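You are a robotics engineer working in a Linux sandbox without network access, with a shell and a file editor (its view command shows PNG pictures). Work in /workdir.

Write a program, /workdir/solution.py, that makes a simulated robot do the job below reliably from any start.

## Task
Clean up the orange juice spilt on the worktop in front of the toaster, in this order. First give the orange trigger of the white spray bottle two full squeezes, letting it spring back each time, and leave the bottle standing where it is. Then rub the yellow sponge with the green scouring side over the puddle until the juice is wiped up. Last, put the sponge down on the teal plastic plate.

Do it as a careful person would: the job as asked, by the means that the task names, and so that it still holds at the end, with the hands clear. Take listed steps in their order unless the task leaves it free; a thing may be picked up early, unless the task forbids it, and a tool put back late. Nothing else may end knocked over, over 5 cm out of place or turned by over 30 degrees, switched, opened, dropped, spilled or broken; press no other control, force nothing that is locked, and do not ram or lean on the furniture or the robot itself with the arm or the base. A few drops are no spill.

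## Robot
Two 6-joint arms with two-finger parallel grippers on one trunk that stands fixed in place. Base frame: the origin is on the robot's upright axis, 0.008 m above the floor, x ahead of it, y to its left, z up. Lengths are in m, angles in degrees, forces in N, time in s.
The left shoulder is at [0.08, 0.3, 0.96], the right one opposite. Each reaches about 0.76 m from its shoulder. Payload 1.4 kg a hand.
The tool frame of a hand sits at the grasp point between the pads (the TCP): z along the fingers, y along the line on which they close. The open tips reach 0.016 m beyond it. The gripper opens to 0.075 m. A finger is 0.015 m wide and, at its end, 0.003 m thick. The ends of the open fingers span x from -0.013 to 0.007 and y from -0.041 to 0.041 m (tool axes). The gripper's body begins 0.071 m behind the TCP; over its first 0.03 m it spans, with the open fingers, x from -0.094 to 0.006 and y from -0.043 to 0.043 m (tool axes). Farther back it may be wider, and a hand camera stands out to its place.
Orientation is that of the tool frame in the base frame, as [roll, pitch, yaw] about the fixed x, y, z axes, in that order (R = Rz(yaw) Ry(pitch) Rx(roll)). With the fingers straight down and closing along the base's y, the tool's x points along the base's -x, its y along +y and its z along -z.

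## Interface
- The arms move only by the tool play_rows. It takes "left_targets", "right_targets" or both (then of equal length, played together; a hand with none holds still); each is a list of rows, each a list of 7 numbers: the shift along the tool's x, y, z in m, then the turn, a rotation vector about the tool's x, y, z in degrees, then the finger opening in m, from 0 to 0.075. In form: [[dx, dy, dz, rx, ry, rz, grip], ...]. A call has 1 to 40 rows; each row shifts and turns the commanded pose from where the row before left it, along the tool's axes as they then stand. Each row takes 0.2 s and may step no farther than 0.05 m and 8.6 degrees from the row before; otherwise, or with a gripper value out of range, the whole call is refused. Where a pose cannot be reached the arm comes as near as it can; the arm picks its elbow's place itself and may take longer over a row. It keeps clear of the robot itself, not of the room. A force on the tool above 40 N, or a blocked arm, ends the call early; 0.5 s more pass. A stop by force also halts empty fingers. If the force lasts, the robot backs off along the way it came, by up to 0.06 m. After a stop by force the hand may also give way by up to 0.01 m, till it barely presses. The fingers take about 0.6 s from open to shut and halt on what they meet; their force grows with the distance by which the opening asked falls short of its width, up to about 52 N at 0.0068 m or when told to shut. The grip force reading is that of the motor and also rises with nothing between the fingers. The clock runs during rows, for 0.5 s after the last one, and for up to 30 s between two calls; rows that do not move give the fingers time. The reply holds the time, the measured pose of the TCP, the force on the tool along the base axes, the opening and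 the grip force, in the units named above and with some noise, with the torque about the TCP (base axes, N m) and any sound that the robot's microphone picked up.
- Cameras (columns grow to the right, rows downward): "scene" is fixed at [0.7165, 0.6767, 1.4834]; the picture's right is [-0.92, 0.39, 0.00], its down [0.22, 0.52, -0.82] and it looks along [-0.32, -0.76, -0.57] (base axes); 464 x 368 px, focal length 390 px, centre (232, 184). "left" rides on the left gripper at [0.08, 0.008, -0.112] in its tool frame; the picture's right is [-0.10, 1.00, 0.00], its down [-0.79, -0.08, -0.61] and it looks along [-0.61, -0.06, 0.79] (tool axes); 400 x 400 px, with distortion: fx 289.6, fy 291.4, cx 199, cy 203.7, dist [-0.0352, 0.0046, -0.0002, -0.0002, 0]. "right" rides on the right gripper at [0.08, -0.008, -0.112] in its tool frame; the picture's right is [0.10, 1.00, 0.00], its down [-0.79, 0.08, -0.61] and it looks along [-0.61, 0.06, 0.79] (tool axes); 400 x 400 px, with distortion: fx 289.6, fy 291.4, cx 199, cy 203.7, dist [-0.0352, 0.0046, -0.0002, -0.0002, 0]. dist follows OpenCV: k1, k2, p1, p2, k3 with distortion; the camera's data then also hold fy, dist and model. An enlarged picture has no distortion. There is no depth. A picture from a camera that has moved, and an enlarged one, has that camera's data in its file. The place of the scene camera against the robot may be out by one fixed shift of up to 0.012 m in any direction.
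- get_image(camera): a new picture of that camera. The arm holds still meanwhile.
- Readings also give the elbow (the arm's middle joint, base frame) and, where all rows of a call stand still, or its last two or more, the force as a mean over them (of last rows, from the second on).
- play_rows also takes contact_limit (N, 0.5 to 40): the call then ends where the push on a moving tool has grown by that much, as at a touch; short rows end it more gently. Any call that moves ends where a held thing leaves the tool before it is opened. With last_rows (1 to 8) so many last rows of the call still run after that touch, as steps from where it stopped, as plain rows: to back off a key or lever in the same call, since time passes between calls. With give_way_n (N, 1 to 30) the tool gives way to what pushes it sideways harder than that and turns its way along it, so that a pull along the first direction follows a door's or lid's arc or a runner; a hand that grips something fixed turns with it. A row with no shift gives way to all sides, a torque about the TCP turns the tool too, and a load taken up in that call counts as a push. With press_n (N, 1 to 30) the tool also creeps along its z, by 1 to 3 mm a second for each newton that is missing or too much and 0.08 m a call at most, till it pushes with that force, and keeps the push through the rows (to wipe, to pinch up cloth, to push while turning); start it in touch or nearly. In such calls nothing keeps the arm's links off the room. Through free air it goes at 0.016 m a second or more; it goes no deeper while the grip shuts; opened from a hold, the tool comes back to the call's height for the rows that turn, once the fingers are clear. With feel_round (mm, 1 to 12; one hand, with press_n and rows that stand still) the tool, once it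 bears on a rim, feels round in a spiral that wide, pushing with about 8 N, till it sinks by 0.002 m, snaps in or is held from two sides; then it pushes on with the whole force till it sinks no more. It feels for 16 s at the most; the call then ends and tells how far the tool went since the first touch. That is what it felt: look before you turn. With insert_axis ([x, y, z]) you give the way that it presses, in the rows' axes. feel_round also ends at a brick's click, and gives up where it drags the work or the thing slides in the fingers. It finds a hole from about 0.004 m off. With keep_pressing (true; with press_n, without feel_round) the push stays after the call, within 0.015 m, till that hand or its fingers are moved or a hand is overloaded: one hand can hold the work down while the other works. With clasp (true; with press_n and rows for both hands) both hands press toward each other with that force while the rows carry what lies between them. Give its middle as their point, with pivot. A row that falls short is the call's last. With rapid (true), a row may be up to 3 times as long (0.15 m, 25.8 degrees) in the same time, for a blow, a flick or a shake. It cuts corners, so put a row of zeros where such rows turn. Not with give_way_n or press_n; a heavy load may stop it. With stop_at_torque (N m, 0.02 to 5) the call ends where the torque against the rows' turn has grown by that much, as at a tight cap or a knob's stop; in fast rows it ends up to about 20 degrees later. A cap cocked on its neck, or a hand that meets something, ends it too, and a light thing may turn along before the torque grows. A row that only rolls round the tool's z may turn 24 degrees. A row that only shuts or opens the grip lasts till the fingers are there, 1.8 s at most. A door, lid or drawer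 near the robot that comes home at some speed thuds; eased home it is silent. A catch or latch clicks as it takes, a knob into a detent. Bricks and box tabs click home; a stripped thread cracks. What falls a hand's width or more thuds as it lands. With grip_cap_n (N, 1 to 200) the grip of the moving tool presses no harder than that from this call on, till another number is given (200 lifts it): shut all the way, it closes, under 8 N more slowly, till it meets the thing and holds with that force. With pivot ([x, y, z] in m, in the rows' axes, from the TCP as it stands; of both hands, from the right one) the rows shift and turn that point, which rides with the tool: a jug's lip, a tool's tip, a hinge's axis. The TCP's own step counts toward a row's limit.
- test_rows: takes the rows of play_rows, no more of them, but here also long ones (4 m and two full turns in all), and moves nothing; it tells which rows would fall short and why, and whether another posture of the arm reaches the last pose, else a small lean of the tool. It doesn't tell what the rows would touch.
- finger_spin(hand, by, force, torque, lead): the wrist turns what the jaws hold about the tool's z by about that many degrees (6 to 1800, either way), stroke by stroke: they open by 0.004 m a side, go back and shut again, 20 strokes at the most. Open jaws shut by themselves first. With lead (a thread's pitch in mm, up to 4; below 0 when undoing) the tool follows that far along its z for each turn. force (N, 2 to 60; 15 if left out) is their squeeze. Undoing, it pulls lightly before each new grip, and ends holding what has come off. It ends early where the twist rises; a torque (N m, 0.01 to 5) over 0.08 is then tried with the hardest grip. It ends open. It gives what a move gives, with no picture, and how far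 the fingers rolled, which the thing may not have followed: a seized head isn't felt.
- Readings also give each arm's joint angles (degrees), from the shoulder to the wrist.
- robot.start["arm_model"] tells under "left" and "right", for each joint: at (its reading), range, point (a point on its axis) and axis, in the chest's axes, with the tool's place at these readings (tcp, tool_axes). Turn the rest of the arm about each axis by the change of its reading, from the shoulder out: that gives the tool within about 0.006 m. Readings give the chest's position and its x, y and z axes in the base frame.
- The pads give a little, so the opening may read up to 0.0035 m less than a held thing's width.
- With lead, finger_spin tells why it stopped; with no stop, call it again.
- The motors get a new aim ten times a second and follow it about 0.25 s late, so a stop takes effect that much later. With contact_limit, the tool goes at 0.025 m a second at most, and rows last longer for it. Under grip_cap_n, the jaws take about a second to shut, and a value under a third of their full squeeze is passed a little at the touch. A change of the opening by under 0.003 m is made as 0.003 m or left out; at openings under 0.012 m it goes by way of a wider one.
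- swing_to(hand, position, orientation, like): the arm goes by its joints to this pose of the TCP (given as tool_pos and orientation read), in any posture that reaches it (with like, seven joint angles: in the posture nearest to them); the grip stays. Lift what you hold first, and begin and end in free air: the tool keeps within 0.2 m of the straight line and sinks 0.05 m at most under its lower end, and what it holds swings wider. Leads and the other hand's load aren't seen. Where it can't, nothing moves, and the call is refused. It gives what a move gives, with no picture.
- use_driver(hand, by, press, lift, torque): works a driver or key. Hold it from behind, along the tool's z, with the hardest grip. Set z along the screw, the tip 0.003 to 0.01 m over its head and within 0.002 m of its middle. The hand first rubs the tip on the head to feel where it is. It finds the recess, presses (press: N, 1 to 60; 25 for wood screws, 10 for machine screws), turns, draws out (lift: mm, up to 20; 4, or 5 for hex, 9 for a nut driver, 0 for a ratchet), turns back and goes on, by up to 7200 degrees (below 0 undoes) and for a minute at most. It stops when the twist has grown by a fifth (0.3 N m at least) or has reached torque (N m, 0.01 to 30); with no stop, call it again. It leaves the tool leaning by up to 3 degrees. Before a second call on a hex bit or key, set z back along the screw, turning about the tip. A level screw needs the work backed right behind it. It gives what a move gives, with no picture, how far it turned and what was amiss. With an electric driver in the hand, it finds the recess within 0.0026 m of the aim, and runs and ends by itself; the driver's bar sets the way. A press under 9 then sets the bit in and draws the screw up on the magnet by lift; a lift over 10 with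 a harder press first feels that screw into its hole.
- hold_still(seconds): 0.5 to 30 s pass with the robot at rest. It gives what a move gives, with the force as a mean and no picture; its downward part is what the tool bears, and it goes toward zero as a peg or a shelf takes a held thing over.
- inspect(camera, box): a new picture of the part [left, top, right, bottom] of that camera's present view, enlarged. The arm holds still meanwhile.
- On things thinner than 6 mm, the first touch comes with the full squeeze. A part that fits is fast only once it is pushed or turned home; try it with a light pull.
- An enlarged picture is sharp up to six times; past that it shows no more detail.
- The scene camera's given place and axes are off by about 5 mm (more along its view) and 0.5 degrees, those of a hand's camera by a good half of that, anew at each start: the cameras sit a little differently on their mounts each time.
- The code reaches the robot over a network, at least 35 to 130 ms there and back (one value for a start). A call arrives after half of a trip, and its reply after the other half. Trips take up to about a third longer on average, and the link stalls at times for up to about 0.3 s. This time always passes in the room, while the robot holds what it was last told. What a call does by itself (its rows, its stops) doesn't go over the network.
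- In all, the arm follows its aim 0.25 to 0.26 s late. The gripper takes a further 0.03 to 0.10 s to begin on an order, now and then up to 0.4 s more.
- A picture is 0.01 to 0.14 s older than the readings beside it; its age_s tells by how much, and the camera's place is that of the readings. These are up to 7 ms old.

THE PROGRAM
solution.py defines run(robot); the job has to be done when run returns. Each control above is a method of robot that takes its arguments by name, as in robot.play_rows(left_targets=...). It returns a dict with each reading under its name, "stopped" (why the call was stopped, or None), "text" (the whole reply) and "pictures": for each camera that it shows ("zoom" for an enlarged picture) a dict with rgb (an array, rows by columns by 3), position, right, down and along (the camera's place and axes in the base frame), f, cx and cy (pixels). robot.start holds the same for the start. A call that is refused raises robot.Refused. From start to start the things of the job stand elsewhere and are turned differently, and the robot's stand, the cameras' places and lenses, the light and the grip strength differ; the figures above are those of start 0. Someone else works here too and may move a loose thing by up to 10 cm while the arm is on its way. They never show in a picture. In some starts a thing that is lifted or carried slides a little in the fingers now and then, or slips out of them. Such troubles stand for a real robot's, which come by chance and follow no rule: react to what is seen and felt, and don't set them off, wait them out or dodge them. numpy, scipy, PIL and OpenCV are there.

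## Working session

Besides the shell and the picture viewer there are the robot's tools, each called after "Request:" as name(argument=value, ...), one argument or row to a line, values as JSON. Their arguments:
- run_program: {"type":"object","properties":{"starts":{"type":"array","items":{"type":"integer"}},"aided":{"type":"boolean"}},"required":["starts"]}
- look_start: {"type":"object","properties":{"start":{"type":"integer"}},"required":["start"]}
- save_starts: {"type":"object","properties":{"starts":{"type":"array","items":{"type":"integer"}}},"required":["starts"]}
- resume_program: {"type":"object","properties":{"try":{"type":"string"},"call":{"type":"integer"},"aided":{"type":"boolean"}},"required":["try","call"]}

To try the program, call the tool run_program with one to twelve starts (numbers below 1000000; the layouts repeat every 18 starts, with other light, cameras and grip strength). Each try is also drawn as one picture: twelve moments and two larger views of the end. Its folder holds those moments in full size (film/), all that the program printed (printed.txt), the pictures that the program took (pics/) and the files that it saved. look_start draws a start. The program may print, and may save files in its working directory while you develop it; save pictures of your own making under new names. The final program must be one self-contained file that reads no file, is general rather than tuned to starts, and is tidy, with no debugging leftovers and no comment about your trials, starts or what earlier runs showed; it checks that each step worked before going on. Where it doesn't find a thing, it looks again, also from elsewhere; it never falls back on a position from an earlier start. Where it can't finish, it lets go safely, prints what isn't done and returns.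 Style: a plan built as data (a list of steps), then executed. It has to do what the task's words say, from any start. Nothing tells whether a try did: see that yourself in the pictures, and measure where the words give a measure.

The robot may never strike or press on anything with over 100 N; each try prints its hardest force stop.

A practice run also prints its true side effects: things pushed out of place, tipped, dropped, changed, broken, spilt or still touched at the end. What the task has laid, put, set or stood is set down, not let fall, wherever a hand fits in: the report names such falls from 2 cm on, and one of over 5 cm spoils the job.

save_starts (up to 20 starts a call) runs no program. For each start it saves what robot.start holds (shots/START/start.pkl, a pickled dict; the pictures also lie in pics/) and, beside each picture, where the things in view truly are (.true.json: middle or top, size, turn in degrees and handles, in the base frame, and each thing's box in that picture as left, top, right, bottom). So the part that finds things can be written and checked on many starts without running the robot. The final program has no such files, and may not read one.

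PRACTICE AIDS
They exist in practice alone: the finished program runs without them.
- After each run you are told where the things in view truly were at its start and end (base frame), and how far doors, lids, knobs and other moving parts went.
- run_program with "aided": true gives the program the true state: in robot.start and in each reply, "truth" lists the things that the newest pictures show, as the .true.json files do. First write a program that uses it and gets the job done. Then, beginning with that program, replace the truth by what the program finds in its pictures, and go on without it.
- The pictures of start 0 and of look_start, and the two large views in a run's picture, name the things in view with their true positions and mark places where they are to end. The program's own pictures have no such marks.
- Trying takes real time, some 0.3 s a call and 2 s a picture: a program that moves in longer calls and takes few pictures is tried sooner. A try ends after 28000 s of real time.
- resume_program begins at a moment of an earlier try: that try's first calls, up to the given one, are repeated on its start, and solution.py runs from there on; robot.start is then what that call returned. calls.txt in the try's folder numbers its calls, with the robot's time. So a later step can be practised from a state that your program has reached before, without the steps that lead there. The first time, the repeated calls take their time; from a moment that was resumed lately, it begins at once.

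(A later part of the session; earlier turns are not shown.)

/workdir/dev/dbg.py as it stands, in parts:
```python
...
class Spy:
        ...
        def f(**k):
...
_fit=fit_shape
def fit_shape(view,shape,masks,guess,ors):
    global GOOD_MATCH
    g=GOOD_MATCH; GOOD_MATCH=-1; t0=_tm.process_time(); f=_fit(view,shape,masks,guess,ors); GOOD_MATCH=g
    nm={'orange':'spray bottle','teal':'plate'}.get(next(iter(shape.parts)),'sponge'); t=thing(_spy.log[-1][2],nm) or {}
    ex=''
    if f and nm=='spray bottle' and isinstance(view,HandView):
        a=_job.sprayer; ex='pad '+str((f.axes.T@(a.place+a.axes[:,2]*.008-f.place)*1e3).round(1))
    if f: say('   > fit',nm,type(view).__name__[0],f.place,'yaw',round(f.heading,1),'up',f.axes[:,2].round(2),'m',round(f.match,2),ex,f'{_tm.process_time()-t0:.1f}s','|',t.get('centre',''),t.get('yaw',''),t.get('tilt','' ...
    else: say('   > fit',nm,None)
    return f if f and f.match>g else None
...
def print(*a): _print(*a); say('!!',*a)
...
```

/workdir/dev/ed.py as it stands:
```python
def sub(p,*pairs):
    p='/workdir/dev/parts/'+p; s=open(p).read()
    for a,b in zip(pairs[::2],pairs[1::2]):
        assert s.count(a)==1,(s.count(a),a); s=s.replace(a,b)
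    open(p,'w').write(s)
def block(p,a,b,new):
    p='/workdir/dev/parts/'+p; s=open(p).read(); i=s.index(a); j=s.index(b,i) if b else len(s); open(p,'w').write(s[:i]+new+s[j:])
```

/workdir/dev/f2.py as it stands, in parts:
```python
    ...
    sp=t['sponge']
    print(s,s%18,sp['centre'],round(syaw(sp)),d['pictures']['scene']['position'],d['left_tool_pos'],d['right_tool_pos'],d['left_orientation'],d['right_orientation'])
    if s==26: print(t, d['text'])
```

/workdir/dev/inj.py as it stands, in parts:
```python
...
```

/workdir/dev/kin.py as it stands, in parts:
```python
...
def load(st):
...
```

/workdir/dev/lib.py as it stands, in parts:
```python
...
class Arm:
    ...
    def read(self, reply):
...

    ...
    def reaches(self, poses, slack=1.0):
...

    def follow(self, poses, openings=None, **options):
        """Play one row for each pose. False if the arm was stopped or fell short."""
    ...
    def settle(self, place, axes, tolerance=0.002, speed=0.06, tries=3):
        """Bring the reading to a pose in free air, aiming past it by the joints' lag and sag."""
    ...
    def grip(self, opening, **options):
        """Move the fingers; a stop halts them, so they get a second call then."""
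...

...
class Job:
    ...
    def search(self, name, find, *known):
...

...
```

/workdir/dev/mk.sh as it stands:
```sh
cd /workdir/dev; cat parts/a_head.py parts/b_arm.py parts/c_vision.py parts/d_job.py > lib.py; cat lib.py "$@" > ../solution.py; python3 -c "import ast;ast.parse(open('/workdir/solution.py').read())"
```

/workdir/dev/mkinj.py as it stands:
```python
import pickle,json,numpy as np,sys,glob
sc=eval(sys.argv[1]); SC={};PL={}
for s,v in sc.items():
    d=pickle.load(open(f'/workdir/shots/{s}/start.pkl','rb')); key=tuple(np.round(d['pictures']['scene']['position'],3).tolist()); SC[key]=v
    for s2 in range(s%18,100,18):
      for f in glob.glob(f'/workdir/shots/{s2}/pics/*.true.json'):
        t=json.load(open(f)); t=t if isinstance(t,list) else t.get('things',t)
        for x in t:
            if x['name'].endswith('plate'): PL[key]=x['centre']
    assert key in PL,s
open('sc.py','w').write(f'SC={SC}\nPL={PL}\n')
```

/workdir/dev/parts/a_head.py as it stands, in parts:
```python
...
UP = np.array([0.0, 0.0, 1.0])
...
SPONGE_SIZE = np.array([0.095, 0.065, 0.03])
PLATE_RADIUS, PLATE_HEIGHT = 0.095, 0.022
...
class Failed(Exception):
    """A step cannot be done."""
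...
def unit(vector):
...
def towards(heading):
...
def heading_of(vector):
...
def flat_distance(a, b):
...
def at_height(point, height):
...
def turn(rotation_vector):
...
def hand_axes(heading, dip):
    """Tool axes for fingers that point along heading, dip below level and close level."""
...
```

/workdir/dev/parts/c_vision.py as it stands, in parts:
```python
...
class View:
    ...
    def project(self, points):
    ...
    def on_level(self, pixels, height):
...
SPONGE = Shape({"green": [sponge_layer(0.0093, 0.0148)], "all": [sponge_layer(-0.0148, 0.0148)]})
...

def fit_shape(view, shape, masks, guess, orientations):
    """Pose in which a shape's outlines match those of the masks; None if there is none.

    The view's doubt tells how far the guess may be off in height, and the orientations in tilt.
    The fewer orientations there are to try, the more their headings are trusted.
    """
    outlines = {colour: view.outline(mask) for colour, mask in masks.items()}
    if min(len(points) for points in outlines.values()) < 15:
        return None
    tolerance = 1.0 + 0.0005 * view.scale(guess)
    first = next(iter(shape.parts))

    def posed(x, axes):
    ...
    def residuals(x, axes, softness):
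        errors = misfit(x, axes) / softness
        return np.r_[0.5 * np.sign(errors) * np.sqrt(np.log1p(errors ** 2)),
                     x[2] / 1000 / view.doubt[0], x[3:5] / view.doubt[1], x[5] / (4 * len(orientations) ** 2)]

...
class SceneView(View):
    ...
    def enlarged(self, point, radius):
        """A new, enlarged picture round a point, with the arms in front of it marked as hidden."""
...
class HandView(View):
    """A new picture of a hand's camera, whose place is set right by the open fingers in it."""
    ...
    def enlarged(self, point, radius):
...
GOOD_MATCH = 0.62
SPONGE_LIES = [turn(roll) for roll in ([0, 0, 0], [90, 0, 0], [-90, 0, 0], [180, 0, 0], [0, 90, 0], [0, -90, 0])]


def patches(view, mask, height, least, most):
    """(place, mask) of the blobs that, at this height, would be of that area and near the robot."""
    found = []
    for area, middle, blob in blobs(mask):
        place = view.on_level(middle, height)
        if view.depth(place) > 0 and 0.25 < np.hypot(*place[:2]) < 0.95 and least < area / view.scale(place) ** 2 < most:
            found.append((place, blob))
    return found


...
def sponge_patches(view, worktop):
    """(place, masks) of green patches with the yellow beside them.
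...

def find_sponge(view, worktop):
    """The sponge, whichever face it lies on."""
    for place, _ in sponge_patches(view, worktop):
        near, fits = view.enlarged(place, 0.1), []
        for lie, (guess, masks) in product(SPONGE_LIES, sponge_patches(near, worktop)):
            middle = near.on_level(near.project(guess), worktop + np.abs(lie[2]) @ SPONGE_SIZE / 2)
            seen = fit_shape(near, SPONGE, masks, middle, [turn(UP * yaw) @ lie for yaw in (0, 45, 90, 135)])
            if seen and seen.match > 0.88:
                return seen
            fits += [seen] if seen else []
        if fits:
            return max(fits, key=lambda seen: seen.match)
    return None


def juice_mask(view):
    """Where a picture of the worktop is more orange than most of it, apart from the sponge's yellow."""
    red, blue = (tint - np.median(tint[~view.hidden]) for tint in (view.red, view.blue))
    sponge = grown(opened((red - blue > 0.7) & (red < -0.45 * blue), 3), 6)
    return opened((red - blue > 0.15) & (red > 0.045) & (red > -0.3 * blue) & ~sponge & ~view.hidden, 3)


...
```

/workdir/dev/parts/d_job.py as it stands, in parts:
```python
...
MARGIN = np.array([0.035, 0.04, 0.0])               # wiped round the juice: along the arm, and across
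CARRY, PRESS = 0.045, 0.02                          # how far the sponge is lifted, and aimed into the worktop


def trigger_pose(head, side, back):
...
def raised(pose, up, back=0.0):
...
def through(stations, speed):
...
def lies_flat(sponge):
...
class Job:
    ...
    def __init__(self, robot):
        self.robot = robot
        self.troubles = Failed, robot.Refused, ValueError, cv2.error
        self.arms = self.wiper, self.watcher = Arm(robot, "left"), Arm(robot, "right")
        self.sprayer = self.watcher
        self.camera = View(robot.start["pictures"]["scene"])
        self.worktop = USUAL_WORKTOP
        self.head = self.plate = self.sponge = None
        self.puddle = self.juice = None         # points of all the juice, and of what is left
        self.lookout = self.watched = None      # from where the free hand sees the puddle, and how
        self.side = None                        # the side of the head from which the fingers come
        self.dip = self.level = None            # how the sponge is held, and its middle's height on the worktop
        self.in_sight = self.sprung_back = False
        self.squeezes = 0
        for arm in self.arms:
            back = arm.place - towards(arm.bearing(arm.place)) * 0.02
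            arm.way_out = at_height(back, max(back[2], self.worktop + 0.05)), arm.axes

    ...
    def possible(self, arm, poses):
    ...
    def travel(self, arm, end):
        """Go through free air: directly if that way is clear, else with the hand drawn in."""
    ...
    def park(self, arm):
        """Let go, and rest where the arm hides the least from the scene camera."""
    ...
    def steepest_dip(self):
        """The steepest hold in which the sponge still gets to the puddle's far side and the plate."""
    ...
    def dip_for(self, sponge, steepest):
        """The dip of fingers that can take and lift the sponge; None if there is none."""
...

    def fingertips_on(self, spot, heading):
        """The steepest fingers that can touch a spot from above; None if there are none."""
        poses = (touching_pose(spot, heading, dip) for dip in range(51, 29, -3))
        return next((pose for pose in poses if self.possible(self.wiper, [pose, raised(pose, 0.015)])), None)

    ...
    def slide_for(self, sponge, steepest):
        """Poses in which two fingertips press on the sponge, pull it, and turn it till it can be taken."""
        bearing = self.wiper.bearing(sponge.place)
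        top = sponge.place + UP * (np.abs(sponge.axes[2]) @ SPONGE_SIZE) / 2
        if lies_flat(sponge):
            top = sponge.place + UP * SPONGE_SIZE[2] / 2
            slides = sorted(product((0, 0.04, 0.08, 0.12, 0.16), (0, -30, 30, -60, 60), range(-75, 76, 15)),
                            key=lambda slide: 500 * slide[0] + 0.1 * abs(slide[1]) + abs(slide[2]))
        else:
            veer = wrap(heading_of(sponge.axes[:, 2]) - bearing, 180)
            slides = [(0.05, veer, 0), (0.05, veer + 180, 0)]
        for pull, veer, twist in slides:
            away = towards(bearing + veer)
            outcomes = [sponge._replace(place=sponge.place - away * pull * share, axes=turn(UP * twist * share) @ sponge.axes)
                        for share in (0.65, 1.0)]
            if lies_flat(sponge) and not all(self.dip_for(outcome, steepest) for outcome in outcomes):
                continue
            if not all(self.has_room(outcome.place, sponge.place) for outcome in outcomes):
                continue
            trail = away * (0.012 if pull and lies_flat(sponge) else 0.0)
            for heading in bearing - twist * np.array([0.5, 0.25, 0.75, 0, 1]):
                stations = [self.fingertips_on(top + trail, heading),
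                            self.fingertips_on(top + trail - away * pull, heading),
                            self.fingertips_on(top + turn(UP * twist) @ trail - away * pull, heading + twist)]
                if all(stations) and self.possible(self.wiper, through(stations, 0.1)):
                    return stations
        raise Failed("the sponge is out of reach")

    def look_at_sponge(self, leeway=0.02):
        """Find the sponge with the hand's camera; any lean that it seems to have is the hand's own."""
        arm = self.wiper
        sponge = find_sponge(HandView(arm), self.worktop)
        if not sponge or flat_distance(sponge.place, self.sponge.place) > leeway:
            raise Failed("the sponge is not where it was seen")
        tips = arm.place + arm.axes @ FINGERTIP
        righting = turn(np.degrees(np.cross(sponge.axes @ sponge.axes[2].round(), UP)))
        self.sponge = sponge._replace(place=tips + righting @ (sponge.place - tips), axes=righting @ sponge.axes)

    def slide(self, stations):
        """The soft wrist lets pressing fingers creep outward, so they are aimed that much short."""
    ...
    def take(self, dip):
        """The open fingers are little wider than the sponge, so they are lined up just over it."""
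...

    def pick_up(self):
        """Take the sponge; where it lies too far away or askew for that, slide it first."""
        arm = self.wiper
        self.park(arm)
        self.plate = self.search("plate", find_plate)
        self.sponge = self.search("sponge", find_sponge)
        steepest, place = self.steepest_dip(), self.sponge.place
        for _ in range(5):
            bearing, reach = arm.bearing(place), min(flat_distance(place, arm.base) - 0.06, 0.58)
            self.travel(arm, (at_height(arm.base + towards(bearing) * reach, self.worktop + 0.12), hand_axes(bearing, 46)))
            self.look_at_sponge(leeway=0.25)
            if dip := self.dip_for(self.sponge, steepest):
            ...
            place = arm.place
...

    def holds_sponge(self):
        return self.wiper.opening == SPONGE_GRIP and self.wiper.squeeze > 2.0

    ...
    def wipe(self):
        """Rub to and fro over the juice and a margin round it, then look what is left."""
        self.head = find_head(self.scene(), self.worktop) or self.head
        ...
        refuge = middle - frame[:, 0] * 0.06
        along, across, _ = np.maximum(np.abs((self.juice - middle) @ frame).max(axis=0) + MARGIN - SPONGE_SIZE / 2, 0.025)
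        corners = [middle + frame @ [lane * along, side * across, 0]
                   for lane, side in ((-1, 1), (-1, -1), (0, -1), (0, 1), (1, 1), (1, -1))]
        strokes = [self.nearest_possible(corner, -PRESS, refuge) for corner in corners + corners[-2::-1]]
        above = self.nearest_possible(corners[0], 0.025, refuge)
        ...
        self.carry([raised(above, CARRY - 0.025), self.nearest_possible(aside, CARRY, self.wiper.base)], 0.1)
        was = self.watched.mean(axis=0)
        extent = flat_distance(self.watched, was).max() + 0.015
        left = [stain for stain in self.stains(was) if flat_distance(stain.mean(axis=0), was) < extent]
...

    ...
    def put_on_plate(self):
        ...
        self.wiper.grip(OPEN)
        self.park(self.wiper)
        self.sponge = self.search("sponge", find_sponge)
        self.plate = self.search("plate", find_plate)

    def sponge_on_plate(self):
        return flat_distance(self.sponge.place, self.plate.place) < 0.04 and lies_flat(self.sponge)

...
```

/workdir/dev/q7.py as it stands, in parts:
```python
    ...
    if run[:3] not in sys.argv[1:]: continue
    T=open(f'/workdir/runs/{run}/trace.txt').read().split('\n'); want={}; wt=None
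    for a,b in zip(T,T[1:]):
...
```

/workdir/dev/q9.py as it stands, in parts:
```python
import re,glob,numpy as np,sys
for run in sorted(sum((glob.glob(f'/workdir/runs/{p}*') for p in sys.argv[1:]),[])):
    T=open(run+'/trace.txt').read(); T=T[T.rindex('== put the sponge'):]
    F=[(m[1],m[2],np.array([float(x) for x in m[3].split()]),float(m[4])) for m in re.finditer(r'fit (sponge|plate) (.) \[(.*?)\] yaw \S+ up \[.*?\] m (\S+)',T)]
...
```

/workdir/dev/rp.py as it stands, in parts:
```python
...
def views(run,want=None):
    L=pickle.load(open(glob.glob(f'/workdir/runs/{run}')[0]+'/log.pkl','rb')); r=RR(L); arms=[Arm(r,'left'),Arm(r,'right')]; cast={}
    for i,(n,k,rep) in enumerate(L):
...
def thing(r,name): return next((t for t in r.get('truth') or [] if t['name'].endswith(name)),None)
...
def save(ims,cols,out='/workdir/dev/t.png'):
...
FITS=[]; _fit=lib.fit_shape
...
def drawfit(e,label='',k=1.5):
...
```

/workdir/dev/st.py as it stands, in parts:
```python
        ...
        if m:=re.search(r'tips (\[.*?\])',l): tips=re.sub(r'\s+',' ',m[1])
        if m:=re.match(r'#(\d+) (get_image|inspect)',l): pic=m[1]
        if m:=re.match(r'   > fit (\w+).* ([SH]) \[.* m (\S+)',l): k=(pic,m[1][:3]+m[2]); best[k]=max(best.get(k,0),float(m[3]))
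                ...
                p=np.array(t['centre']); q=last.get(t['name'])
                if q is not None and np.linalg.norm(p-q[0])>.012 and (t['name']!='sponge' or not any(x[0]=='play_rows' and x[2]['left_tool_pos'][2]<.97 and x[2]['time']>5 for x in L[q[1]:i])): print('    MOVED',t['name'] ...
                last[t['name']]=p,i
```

View /workdir/dev/t.png

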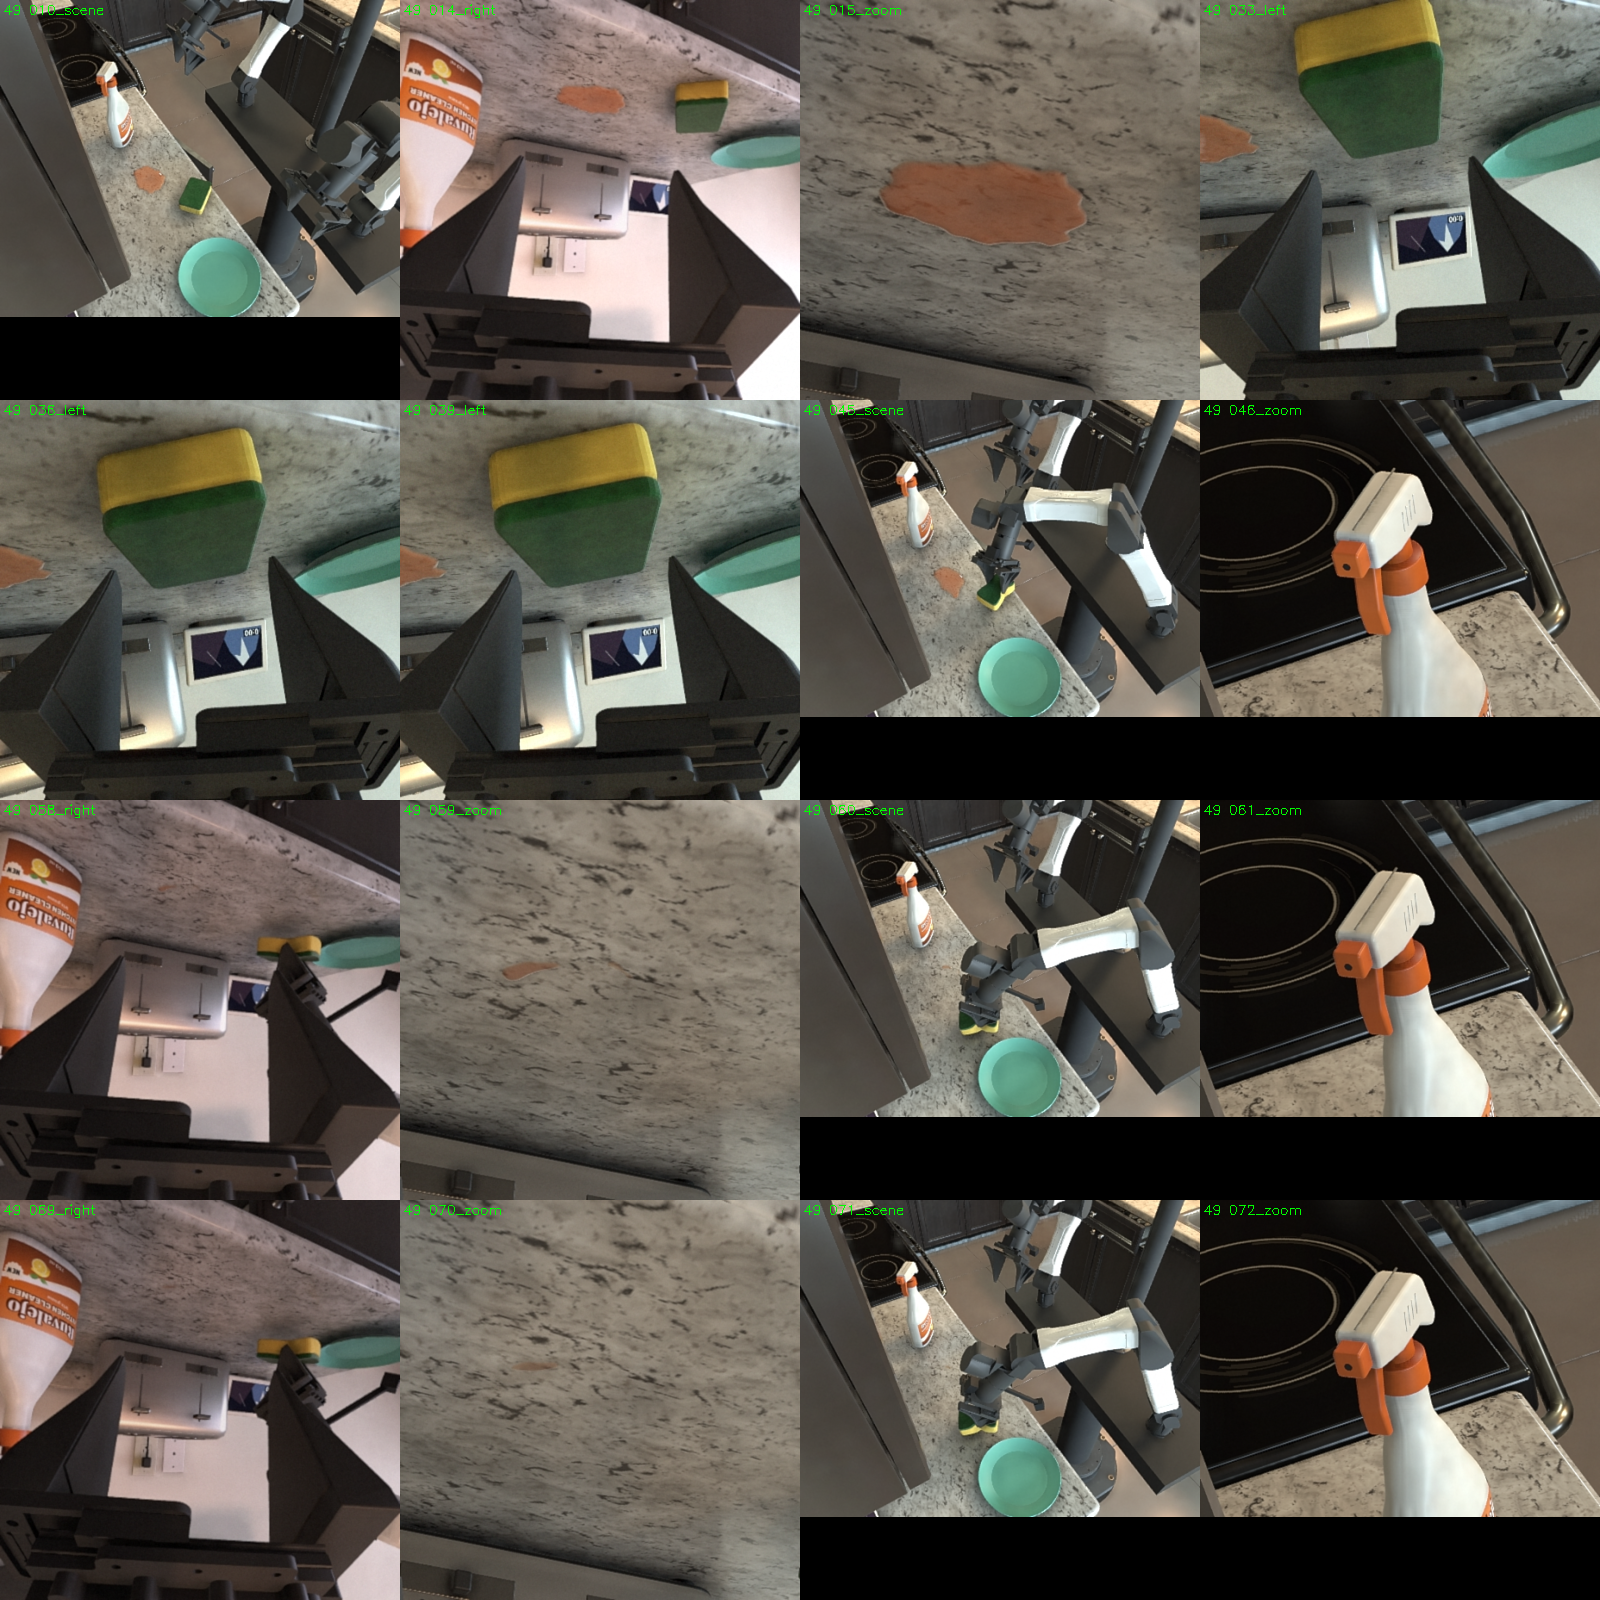

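```bash
cd /workdir/dev; cat > q10.py <<'E'
from rp import *
import re
A=[]
for run in sorted(sum((glob.glob(f'/workdir/runs/{p}*') for p in sys.argv[1:]),[])):
    T=open(run+'/trace.txt').read(); L=pickle.load(open(run+'/log.pkl','rb'))
    v=lambda s:np.array([float(x) for x in s.replace(',',' ').split()])
    m=re.search(r'fit sponge S \[(.*?)\].*\| \[(.*?)\]',T); sc,tr=v(m[1]),v(m[2])
    h=v(re.search(r'tips \[.*?\] \[(.*?)\]',T)[1])
    W=T[T.index('== wipe'):]; i=int(re.search(r'#(\d+) get_image right',W)[1])
    if 'INJECT' in T[:T.index(f'#{i} get')]: continue
    t=thing(L[i][2],'sponge'); r=L[i-1][2]
    if not t: continue
    ax=Rotation.from_euler('xyz',r['left_orientation'],degrees=True).as_matrix(); b=heading_of(ax[:,2])
    mid=np.array(r['left_tool_pos'])+towards(b)*.012-UP*.008
    F=turn(UP*b); need=((mid-t['centre'])-(sc-tr))@F*1e3; est=(h-sc)@F*1e3
    print(run[14:],need[:2].round(),est[:2].round(),'lift',round((t['centre'][2]-tr[2])*1e3)); A.append(np.r_[need[:2],(need-est)[:2]])
A=np.array(A); print(A.mean(0),A.std(0),np.abs(A).max(0))
E
python3 q10.py 015 017 019
```

```text
015_start11 [7. 7.] [9. 4.] lift 28
015_start12 [ 2. -7.] [ 4. -8.] lift 35
015_start17 [-9.  8.] [-8.  8.] lift 27
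015_start2 [ 2. 26.] [ 2. 27.] lift 35
015_start26 [ 2. 12.] [ 3. 11.] lift 36
015_start3 [-15. -11.] [-18. -12.] lift 27
017_start19 [-14.  -4.] [-14.  -4.] lift 30
017_start22 [ 2. 17.] [ 2. 19.] lift 38
017_start23 [ -4. -11.] [ -4. -14.] lift 29
017_start24 [ -3. -10.] [ -3. -11.] lift 29
017_start25 [7. 8.] [7. 3.] lift 30
017_start27 [-15.  16.] [-14.  11.] lift 26
017_start28 [-6. -1.] [-5. -3.] lift 28
017_start31 [ 4. -7.] [  0. -13.] lift 20
017_start32 [7. 8.] [11.  6.] lift 30
017_start33 [10. 12.] [11. 11.] lift 36
017_start34 [-1. -1.] [ 1. -3.] lift 29
017_start36 [ -8. -10.] [-10.  -9.] lift 28
019_start40 [0. 7.] [2. 9.] lift 46
019_start41 [-8. -3.] [-8. -6.] lift 34
019_start42 [-1.  3.] [-0.  3.] lift 37
019_start43 [ 3. 14.] [8. 9.] lift 39
019_start45 [-1.  7.] [-0.  2.] lift 32
019_start46 [-8. -2.] [-5. -3.] lift 33
019_start47 [ 1. 10.] [1. 5.] lift 34
019_start48 [-3.  2.] [-1.  2.] lift 41
019_start49 [  5. -18.] [  3. -24.] lift 24
[-1.6     2.7213 -0.6086  1.9919] [ 6.709  10.2037  1.9345  2.4619] [14.7403 25.5493  4.6233  6.2213]
```

```bash
cd /workdir/dev; python3 - <<'E'
from ed import *
sub('c_vision.py','def fit_shape(view, shape, masks, guess, orientations):','def fit_shape(view, shape, masks, guess, orientations, lean=0):',
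'''    The view's doubt tells how far the guess may be off in height, and the orientations in tilt.
    The fewer orientations there are to try, the more their headings are trusted.''','''    The view's doubt tells how far the guess may be off in height, and the orientations in tilt;
    lean adds to the latter. The fewer orientations there are, the more their headings are trusted.''',
'x[3:5] / view.doubt[1],','x[3:5] / (view.doubt[1] + lean),',
'''SPONGE_LIES = [turn(roll) for roll in ([0, 0, 0], [90, 0, 0], [-90, 0, 0], [180, 0, 0], [0, 90, 0], [0, -90, 0])]
''','''# How the sponge may lie, and how far it may lean from that.
SPONGE_LIES = [(turn([roll, pitch, 0]), lean) for roll, pitch, lean in (
    (0, 0, 0), (90, 0, 0), (-90, 0, 0), (35, 0, 15), (-35, 0, 15), (180, 0, 0), (0, 90, 0), (0, -90, 0))]
''')
block('c_vision.py','def find_sponge','def juice_mask','''def find_sponge(view, worktop):
    """The sponge, whichever way it lies; it is taken to lean only where that matches clearly better."""
    for place, _ in sponge_patches(view, worktop):
        near, fits = view.enlarged(place, 0.1), []
        for (lie, lean), (guess, masks) in product(SPONGE_LIES, sponge_patches(near, worktop)):
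            middle = near.on_level(near.project(guess), worktop + np.abs(lie[2]) @ SPONGE_SIZE / 2)
            if seen := fit_shape(near, SPONGE, masks, middle, [turn(UP * yaw) @ lie for yaw in (0, 45, 90, 135)], lean):
                fits.append((seen.match - 0.005 * lean, seen))
                if fits[-1][0] > 0.88:
                    break
        if fits:
            return max(fits, key=lambda entry: entry[0])[1]
    return None


''')
E
sed -i 's/^def fit_shape(view,shape,masks,guess,ors):/def fit_shape(view,shape,masks,guess,ors,*a):/; s/f=_fit(view,shape,masks,guess,ors);/f=_fit(view,shape,masks,guess,ors,*a);/' dbg.py
sh mk.sh dbg.py
cat > q11.py <<'E'
from rp import *
import re,time
ims=[]
for s in sys.argv[2:]:
    run=f'019_start{s}'; T=open(f'/workdir/runs/{run}/trace.txt').read(); wt=float(re.search(r'fit plate S \[(.*?)\]',T)[1].split()[2]); T=T[T.index('INJECT'):].split('\n'); want={}; seen=set()
    for a,b in zip(T,T[1:]):
        m=re.match(r'#(\d+) (get_image|inspect)',a); k=re.match(r'   > fit (sponge) (.) \[(.*?)\] yaw (\S+) up \[(.*?)\] m (\S+).*\| (.*)',b)
        if m and k and (m[2],k[2],k[7]) not in seen: want[int(m[1])]=k; seen.add((m[2],k[2],k[7]))
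    for i,v in views(run,sorted(want)[:6]):
        k=want[i]; v.enlarged=lambda *a:v; t0=time.time()
        FITS.clear(); f=find_sponge(v,wt); e=next((e for e in FITS if e[3] is f),None) if f else max((e for e in FITS if e[3]),key=lambda e:e[3].match)
        print(s,i,k[2],len(FITS),f and (f.place,f.axes[:,2].round(2),round(f.heading),round(float(f.match),2)),k[7],round(time.time()-t0),flush=True); ims.append(drawfit(e,f'{s} {i}',.8))
save(ims,6,sys.argv[1])
E
(python3 q11.py t2.png 45 46 47 49 > q11.out 2>&1 &); timeout 570 python3 q11.py t.png 41 42 43; sleep 20; cat q11.out
```

```text
41 71 S 40 (array([0.5999, 0.0961, 0.9155]), array([-0.01, -0.01,  1.  ]), -21, 0.85) [0.589, 0.1, 0.923]   12
41 79 H 2 (array([0.5986, 0.0955, 0.9272]), array([-0.06, -0.01,  1.  ]), -21, 0.97) [0.589, 0.1, 0.923]   1
42 51 S 14 (array([0.5171, 0.1565, 0.9373]), array([-0.04, -0.48,  0.88]), -10, 0.96) [0.515, 0.165, 0.938]   5
42 60 H 2 (array([0.5296, 0.1634, 0.9629]), array([-0.15, -0.49,  0.86]), -10, 0.97) [0.515, 0.165, 0.938]   1
42 79 H 2 (array([0.5267, 0.1639, 0.9492]), array([-0.13, -0.5 ,  0.86]), -10, 0.96) [0.515, 0.165, 0.938]   1
43 55 S 14 (array([0.5444, 0.1335, 0.9366]), array([-0.06, -0.45,  0.89]), -14, 0.96) [0.549, 0.14, 0.949]   7
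43 64 H 16 (array([0.5621, 0.1346, 0.9382]), array([-0.11, -0.5 ,  0.86]), -17, 0.88) [0.549, 0.14, 0.949]   6
43 87 H 2 (array([0.5628, 0.1485, 0.9402]), array([-0.07, -0.46,  0.89]), -17, 0.95) [0.549, 0.14, 0.949]   1
43 195 H 1 (array([0.5415, 0.1016, 0.9322]), array([-0.01, -0.06,  1.  ]), -20, 0.97) [0.533, 0.094, 0.936]   0
45 62 S 10 (array([0.5372, 0.2024, 0.9268]), array([0.02, 0.26, 0.97]), 171, 0.97) [0.54, 0.208, 0.942]   3
45 70 H 32 (array([0.5447, 0.207 , 0.9109]), array([0.57, 0.06, 0.82]), -1, 0.88) [0.54, 0.208, 0.942]   11
46 63 S 17 (array([0.5755, 0.2281, 0.9203]), array([0.01, 0.24, 0.97]), 175, 0.96) [0.568, 0.229, 0.933]   6
46 70 H 32 (array([0.6121, 0.2067, 0.9055]), array([0.36, 0.15, 0.92]), 96, 0.79) [0.568, 0.229, 0.933]   12
46 86 H 32 (array([0.5723, 0.2293, 0.931 ]), array([0.1 , 0.15, 0.98]), -7, 0.67) [0.568, 0.229, 0.933]   11
47 53 S 4 (array([0.5235, 0.1608, 0.9396]), array([0.01, 0.02, 1.  ]), -17, 0.9) [0.524, 0.161, 0.949]   1
47 61 H 24 (array([0.4417, 0.2181, 0.9838]), array([-0.02,  0.16,  0.99]), 76, 0.67) [0.524, 0.161, 0.949]   9
```

```bash
cd /workdir/dev; sleep 30; cat q11.out | tail -8
```

```text
47 53 S 4 (array([0.5235, 0.1608, 0.9396]), array([0.01, 0.02, 1.  ]), -17, 0.9) [0.524, 0.161, 0.949]   1
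47 61 H 24 (array([0.4417, 0.2181, 0.9838]), array([-0.02,  0.16,  0.99]), 76, 0.67) [0.524, 0.161, 0.949]   9
49 80 S 17 (array([0.5026, 0.1657, 0.921 ]), array([-0.04, -0.39,  0.92]), -20, 0.99) [0.498, 0.154, 0.931]   6
49 88 H 2 (array([0.5032, 0.1419, 0.9517]), array([-0.12, -0.33,  0.94]), -21, 0.93) [0.498, 0.154, 0.931]   1
49 96 H 2 (array([0.5123, 0.1322, 0.9513]), array([-0.07, -0.24,  0.97]), -22, 0.97) [0.51, 0.146, 0.929]   1
49 104 H 2 (array([0.5118, 0.1319, 0.9501]), array([-0.07, -0.23,  0.97]), -21, 0.97) [0.509, 0.146, 0.929]   1
49 112 H 2 (array([0.5106, 0.1314, 0.9498]), array([-0.07, -0.22,  0.97]), -20, 0.96) [0.508, 0.145, 0.929]   1
49 120 H 2 (array([0.5106, 0.1303, 0.9493]), array([-0.08, -0.21,  0.97]), -19, 0.96) [0.508, 0.145, 0.928]   1
```

View /workdir/dev/t2.png

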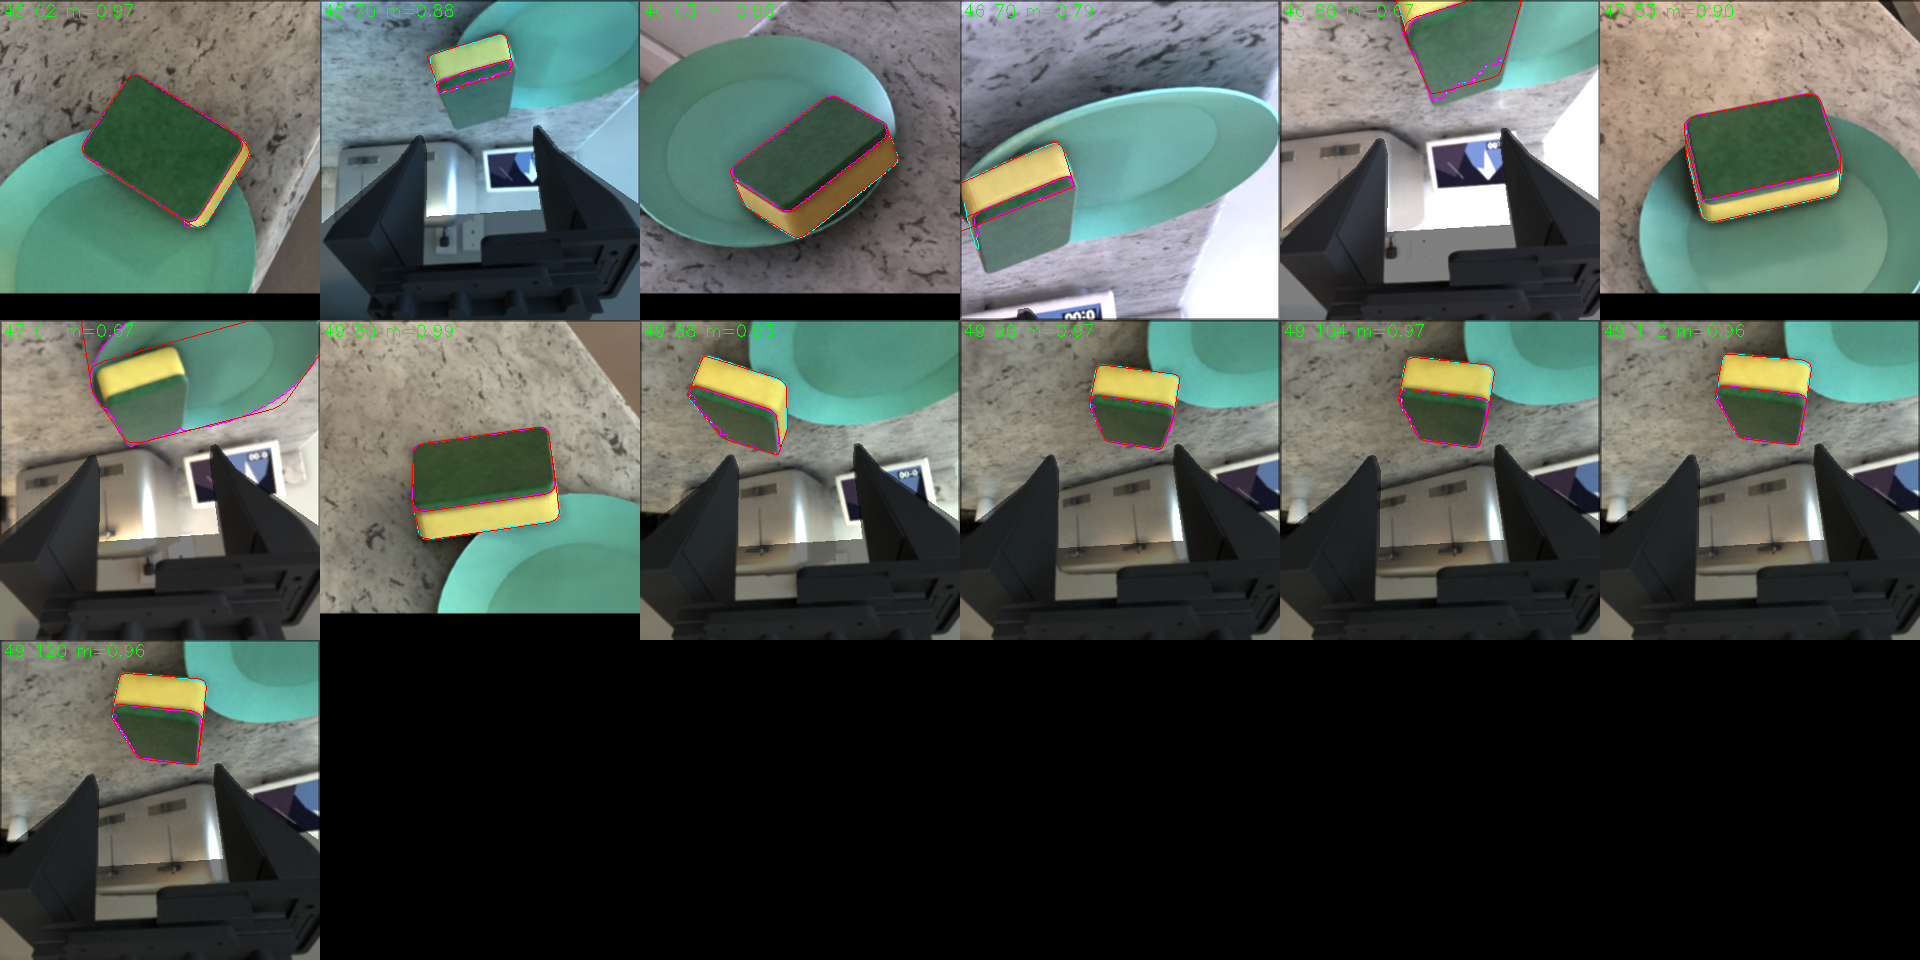

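```bash
cd /workdir/dev; python3 - <<'E'
from ed import *
block('c_vision.py','# How the sponge may lie','\n\ndef patches','''# How the sponge may lie, and how far it may lean from that.
LEVEL_LIES = [(turn([*tilt, 0]), 0) for tilt in ((0, 0), (90, 0), (-90, 0), (180, 0), (0, 90), (0, -90))]
ALL_LIES = LEVEL_LIES + [(turn([roll, 0, 0]), 15) for roll in (25, -25)]
''')
sub('c_vision.py','''def find_sponge(view, worktop):
    """The sponge, whichever way it lies; it is''','''def find_sponge(view, worktop, lies):
    """The sponge in one of these lies; it is''','product(SPONGE_LIES,','product(lies,')
sub('d_job.py','CARRY, PRESS = 0.045, 0.02 ','CARRY, PRESS = 0.05, 0.02  ',
'''aimed into the worktop
''','''aimed into the worktop
ON_PLATE = 0.04                                     # how far the sponge may end from the plate's middle
''',
'''        self.in_sight = self.sprung_back = False
        self.squeezes = 0
''','''        self.offset = np.zeros(3)               # from where the scene camera shows a thing to where the hand finds it
        self.in_sight = self.sprung_back = False
        self.squeezes = self.wipes = 0
''',
'''    def fingertips_on(self, spot, heading):''','''    def can_touch(self, poses):
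        """Like possible, for fingertips on the sponge, which may pass closely over the plate."""
        return self.wiper.reaches(poses, 3) and self.possible(self.wiper, [raised(pose, 0.02) for pose in poses])

    def fingertips_on(self, spot, heading):''',
'if self.possible(self.wiper, [pose, raised(pose, 0.015)])), None)','if self.can_touch([pose])), None)',
'if all(stations) and self.possible(self.wiper, through(stations, 0.1)):','if all(stations) and self.can_touch(through(stations, 0.1)):',
'''            top = sponge.place + UP * SPONGE_SIZE[2] / 2
''','',
'(0, -30, 30, -60, 60), range','range(-90, 91, 30), range',
'find_sponge(HandView(arm), self.worktop)','find_sponge(HandView(arm), self.worktop, LEVEL_LIES)')
block('d_job.py','    def pick_up(self):','    def holds_sponge','''    def nudge(self):
        """With shut fingers, push the sponge from the plate's rim to whichever side it is more on."""
        arm, distance = self.wiper, flat_distance(self.sponge.place, self.plate.place)
        outward = unit(at_height(self.sponge.place - self.plate.place, 0))
        first, last = (distance + 0.07, 0.04) if distance < PLATE_RADIUS else (distance - 0.07, PLATE_RADIUS + 0.05)
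        spots = [self.plate.place + self.offset + outward * radius + UP * (PLATE_HEIGHT + lift)
                 for radius, lift in ((first, 0.015), (PLATE_RADIUS, 0.012), (last, 0))]
        stations = [self.fingertips_on(spot, arm.bearing(spot)) for spot in spots]
        if not all(stations):
            raise Failed("the sponge lies on the plate's rim, out of reach")
        self.travel(arm, raised(stations[0], 0.06, 0.04))
        arm.grip(0.015)
        arm.settle(*stations[0], tolerance=0.003)
        arm.follow(through([(arm.aim, arm.aim_axes), *stations[1:], raised(stations[-1], 0.07, 0.04)], 0.04))

    def locate_sponge(self):
        """Find the sponge and the plate; a sponge that has landed on the plate's rim is pushed off that."""
        for nudges_left in (2, 1, 0):
            self.park(self.wiper)
            self.plate = self.search("plate", find_plate)
            self.sponge = self.search("sponge", find_sponge, ALL_LIES)
            if not (nudges_left and ON_PLATE < flat_distance(self.sponge.place, self.plate.place) < PLATE_RADIUS + 0.035):
                break
            self.nudge()

    def pick_up(self):
        """Take the sponge; where it lies too far away or askew for that, slide it first."""
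        arm = self.wiper
        self.locate_sponge()
        steepest, place = self.steepest_dip(), self.sponge.place
        if flat_distance(place, self.plate.place) < PLATE_RADIUS:
            raise Failed("the sponge cannot be taken off the plate")
        for slides in range(5):
            bearing, reach = arm.bearing(place), min(flat_distance(place, arm.base) - 0.07, 0.58)
            self.travel(arm, (at_height(arm.base + towards(bearing) * reach, self.worktop + 0.12), hand_axes(bearing, 46)))
            self.look_at_sponge(leeway=0.25)
            if slides == 0 and flat_distance(self.sponge.place, place) < 0.04:
                self.offset = self.sponge.place - place
            if dip := self.dip_for(self.sponge, steepest):
                return self.take(dip)
            self.slide(self.slide_for(self.sponge, steepest))
            place = arm.place
        raise Failed("the sponge does not come to lie where it can be taken")

''')
sub('d_job.py','''        along, across, _ = np.maximum(np.abs((self.juice - middle) @ frame).max(axis=0) + MARGIN - SPONGE_SIZE / 2, 0.025)
        corners = [middle + frame @ [lane * along, side * across, 0]
                   for lane, side in ((-1, 1), (-1, -1), (0, -1), (0, 1), (1, 1), (1, -1))]
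''','''        along, across, _ = np.maximum(np.abs((self.juice - middle) @ frame).max(axis=0) + MARGIN - SPONGE_SIZE / 2, 0.025)
        corners = [middle + self.offset + frame @ [lane * along, side * (across + 0.008 * self.wipes), 0]
                   for lane, side in ((-1, 1), (-1, -1), (0, -1), (0, 1), (1, 1), (1, -1))]
''',
'''        was = self.watched.mean(axis=0)
''','''        self.wipes += 1
        was = self.watched.mean(axis=0)
''',
'over the juice and a margin round it, then','over the juice and a margin round it, wider each time, then',
'''        self.park(self.wiper)
        self.sponge = self.search("sponge", find_sponge)
        self.plate = self.search("plate", find_plate)
''','''        self.locate_sponge()
''',
'< 0.04 and lies_flat(self.sponge)','< ON_PLATE and lies_flat(self.sponge)')
E
sed -i 's/s=(find_sponge if k\[1\]==.sponge. else find_plate)(v,wt or .91)/s=find_sponge(v,wt or .91,ALL_LIES if k[2]=="S" else LEVEL_LIES) if k[1]=="sponge" else find_plate(v,wt or .91)/' q7.py
python3 mkinj.py "{37:('plate',.085),48:('plate',.07),39:('row',42),44:('plate',.1),41:('plate',.12),42:('plate',.105),43:('plate',.09),45:('plate',.075),46:('plate',.06),47:('plate',.045),40:('plate',.128),49:('plate',.11)}" && sh mk.sh dbg.py sc.py inj.py
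```

```text
(no output)
```

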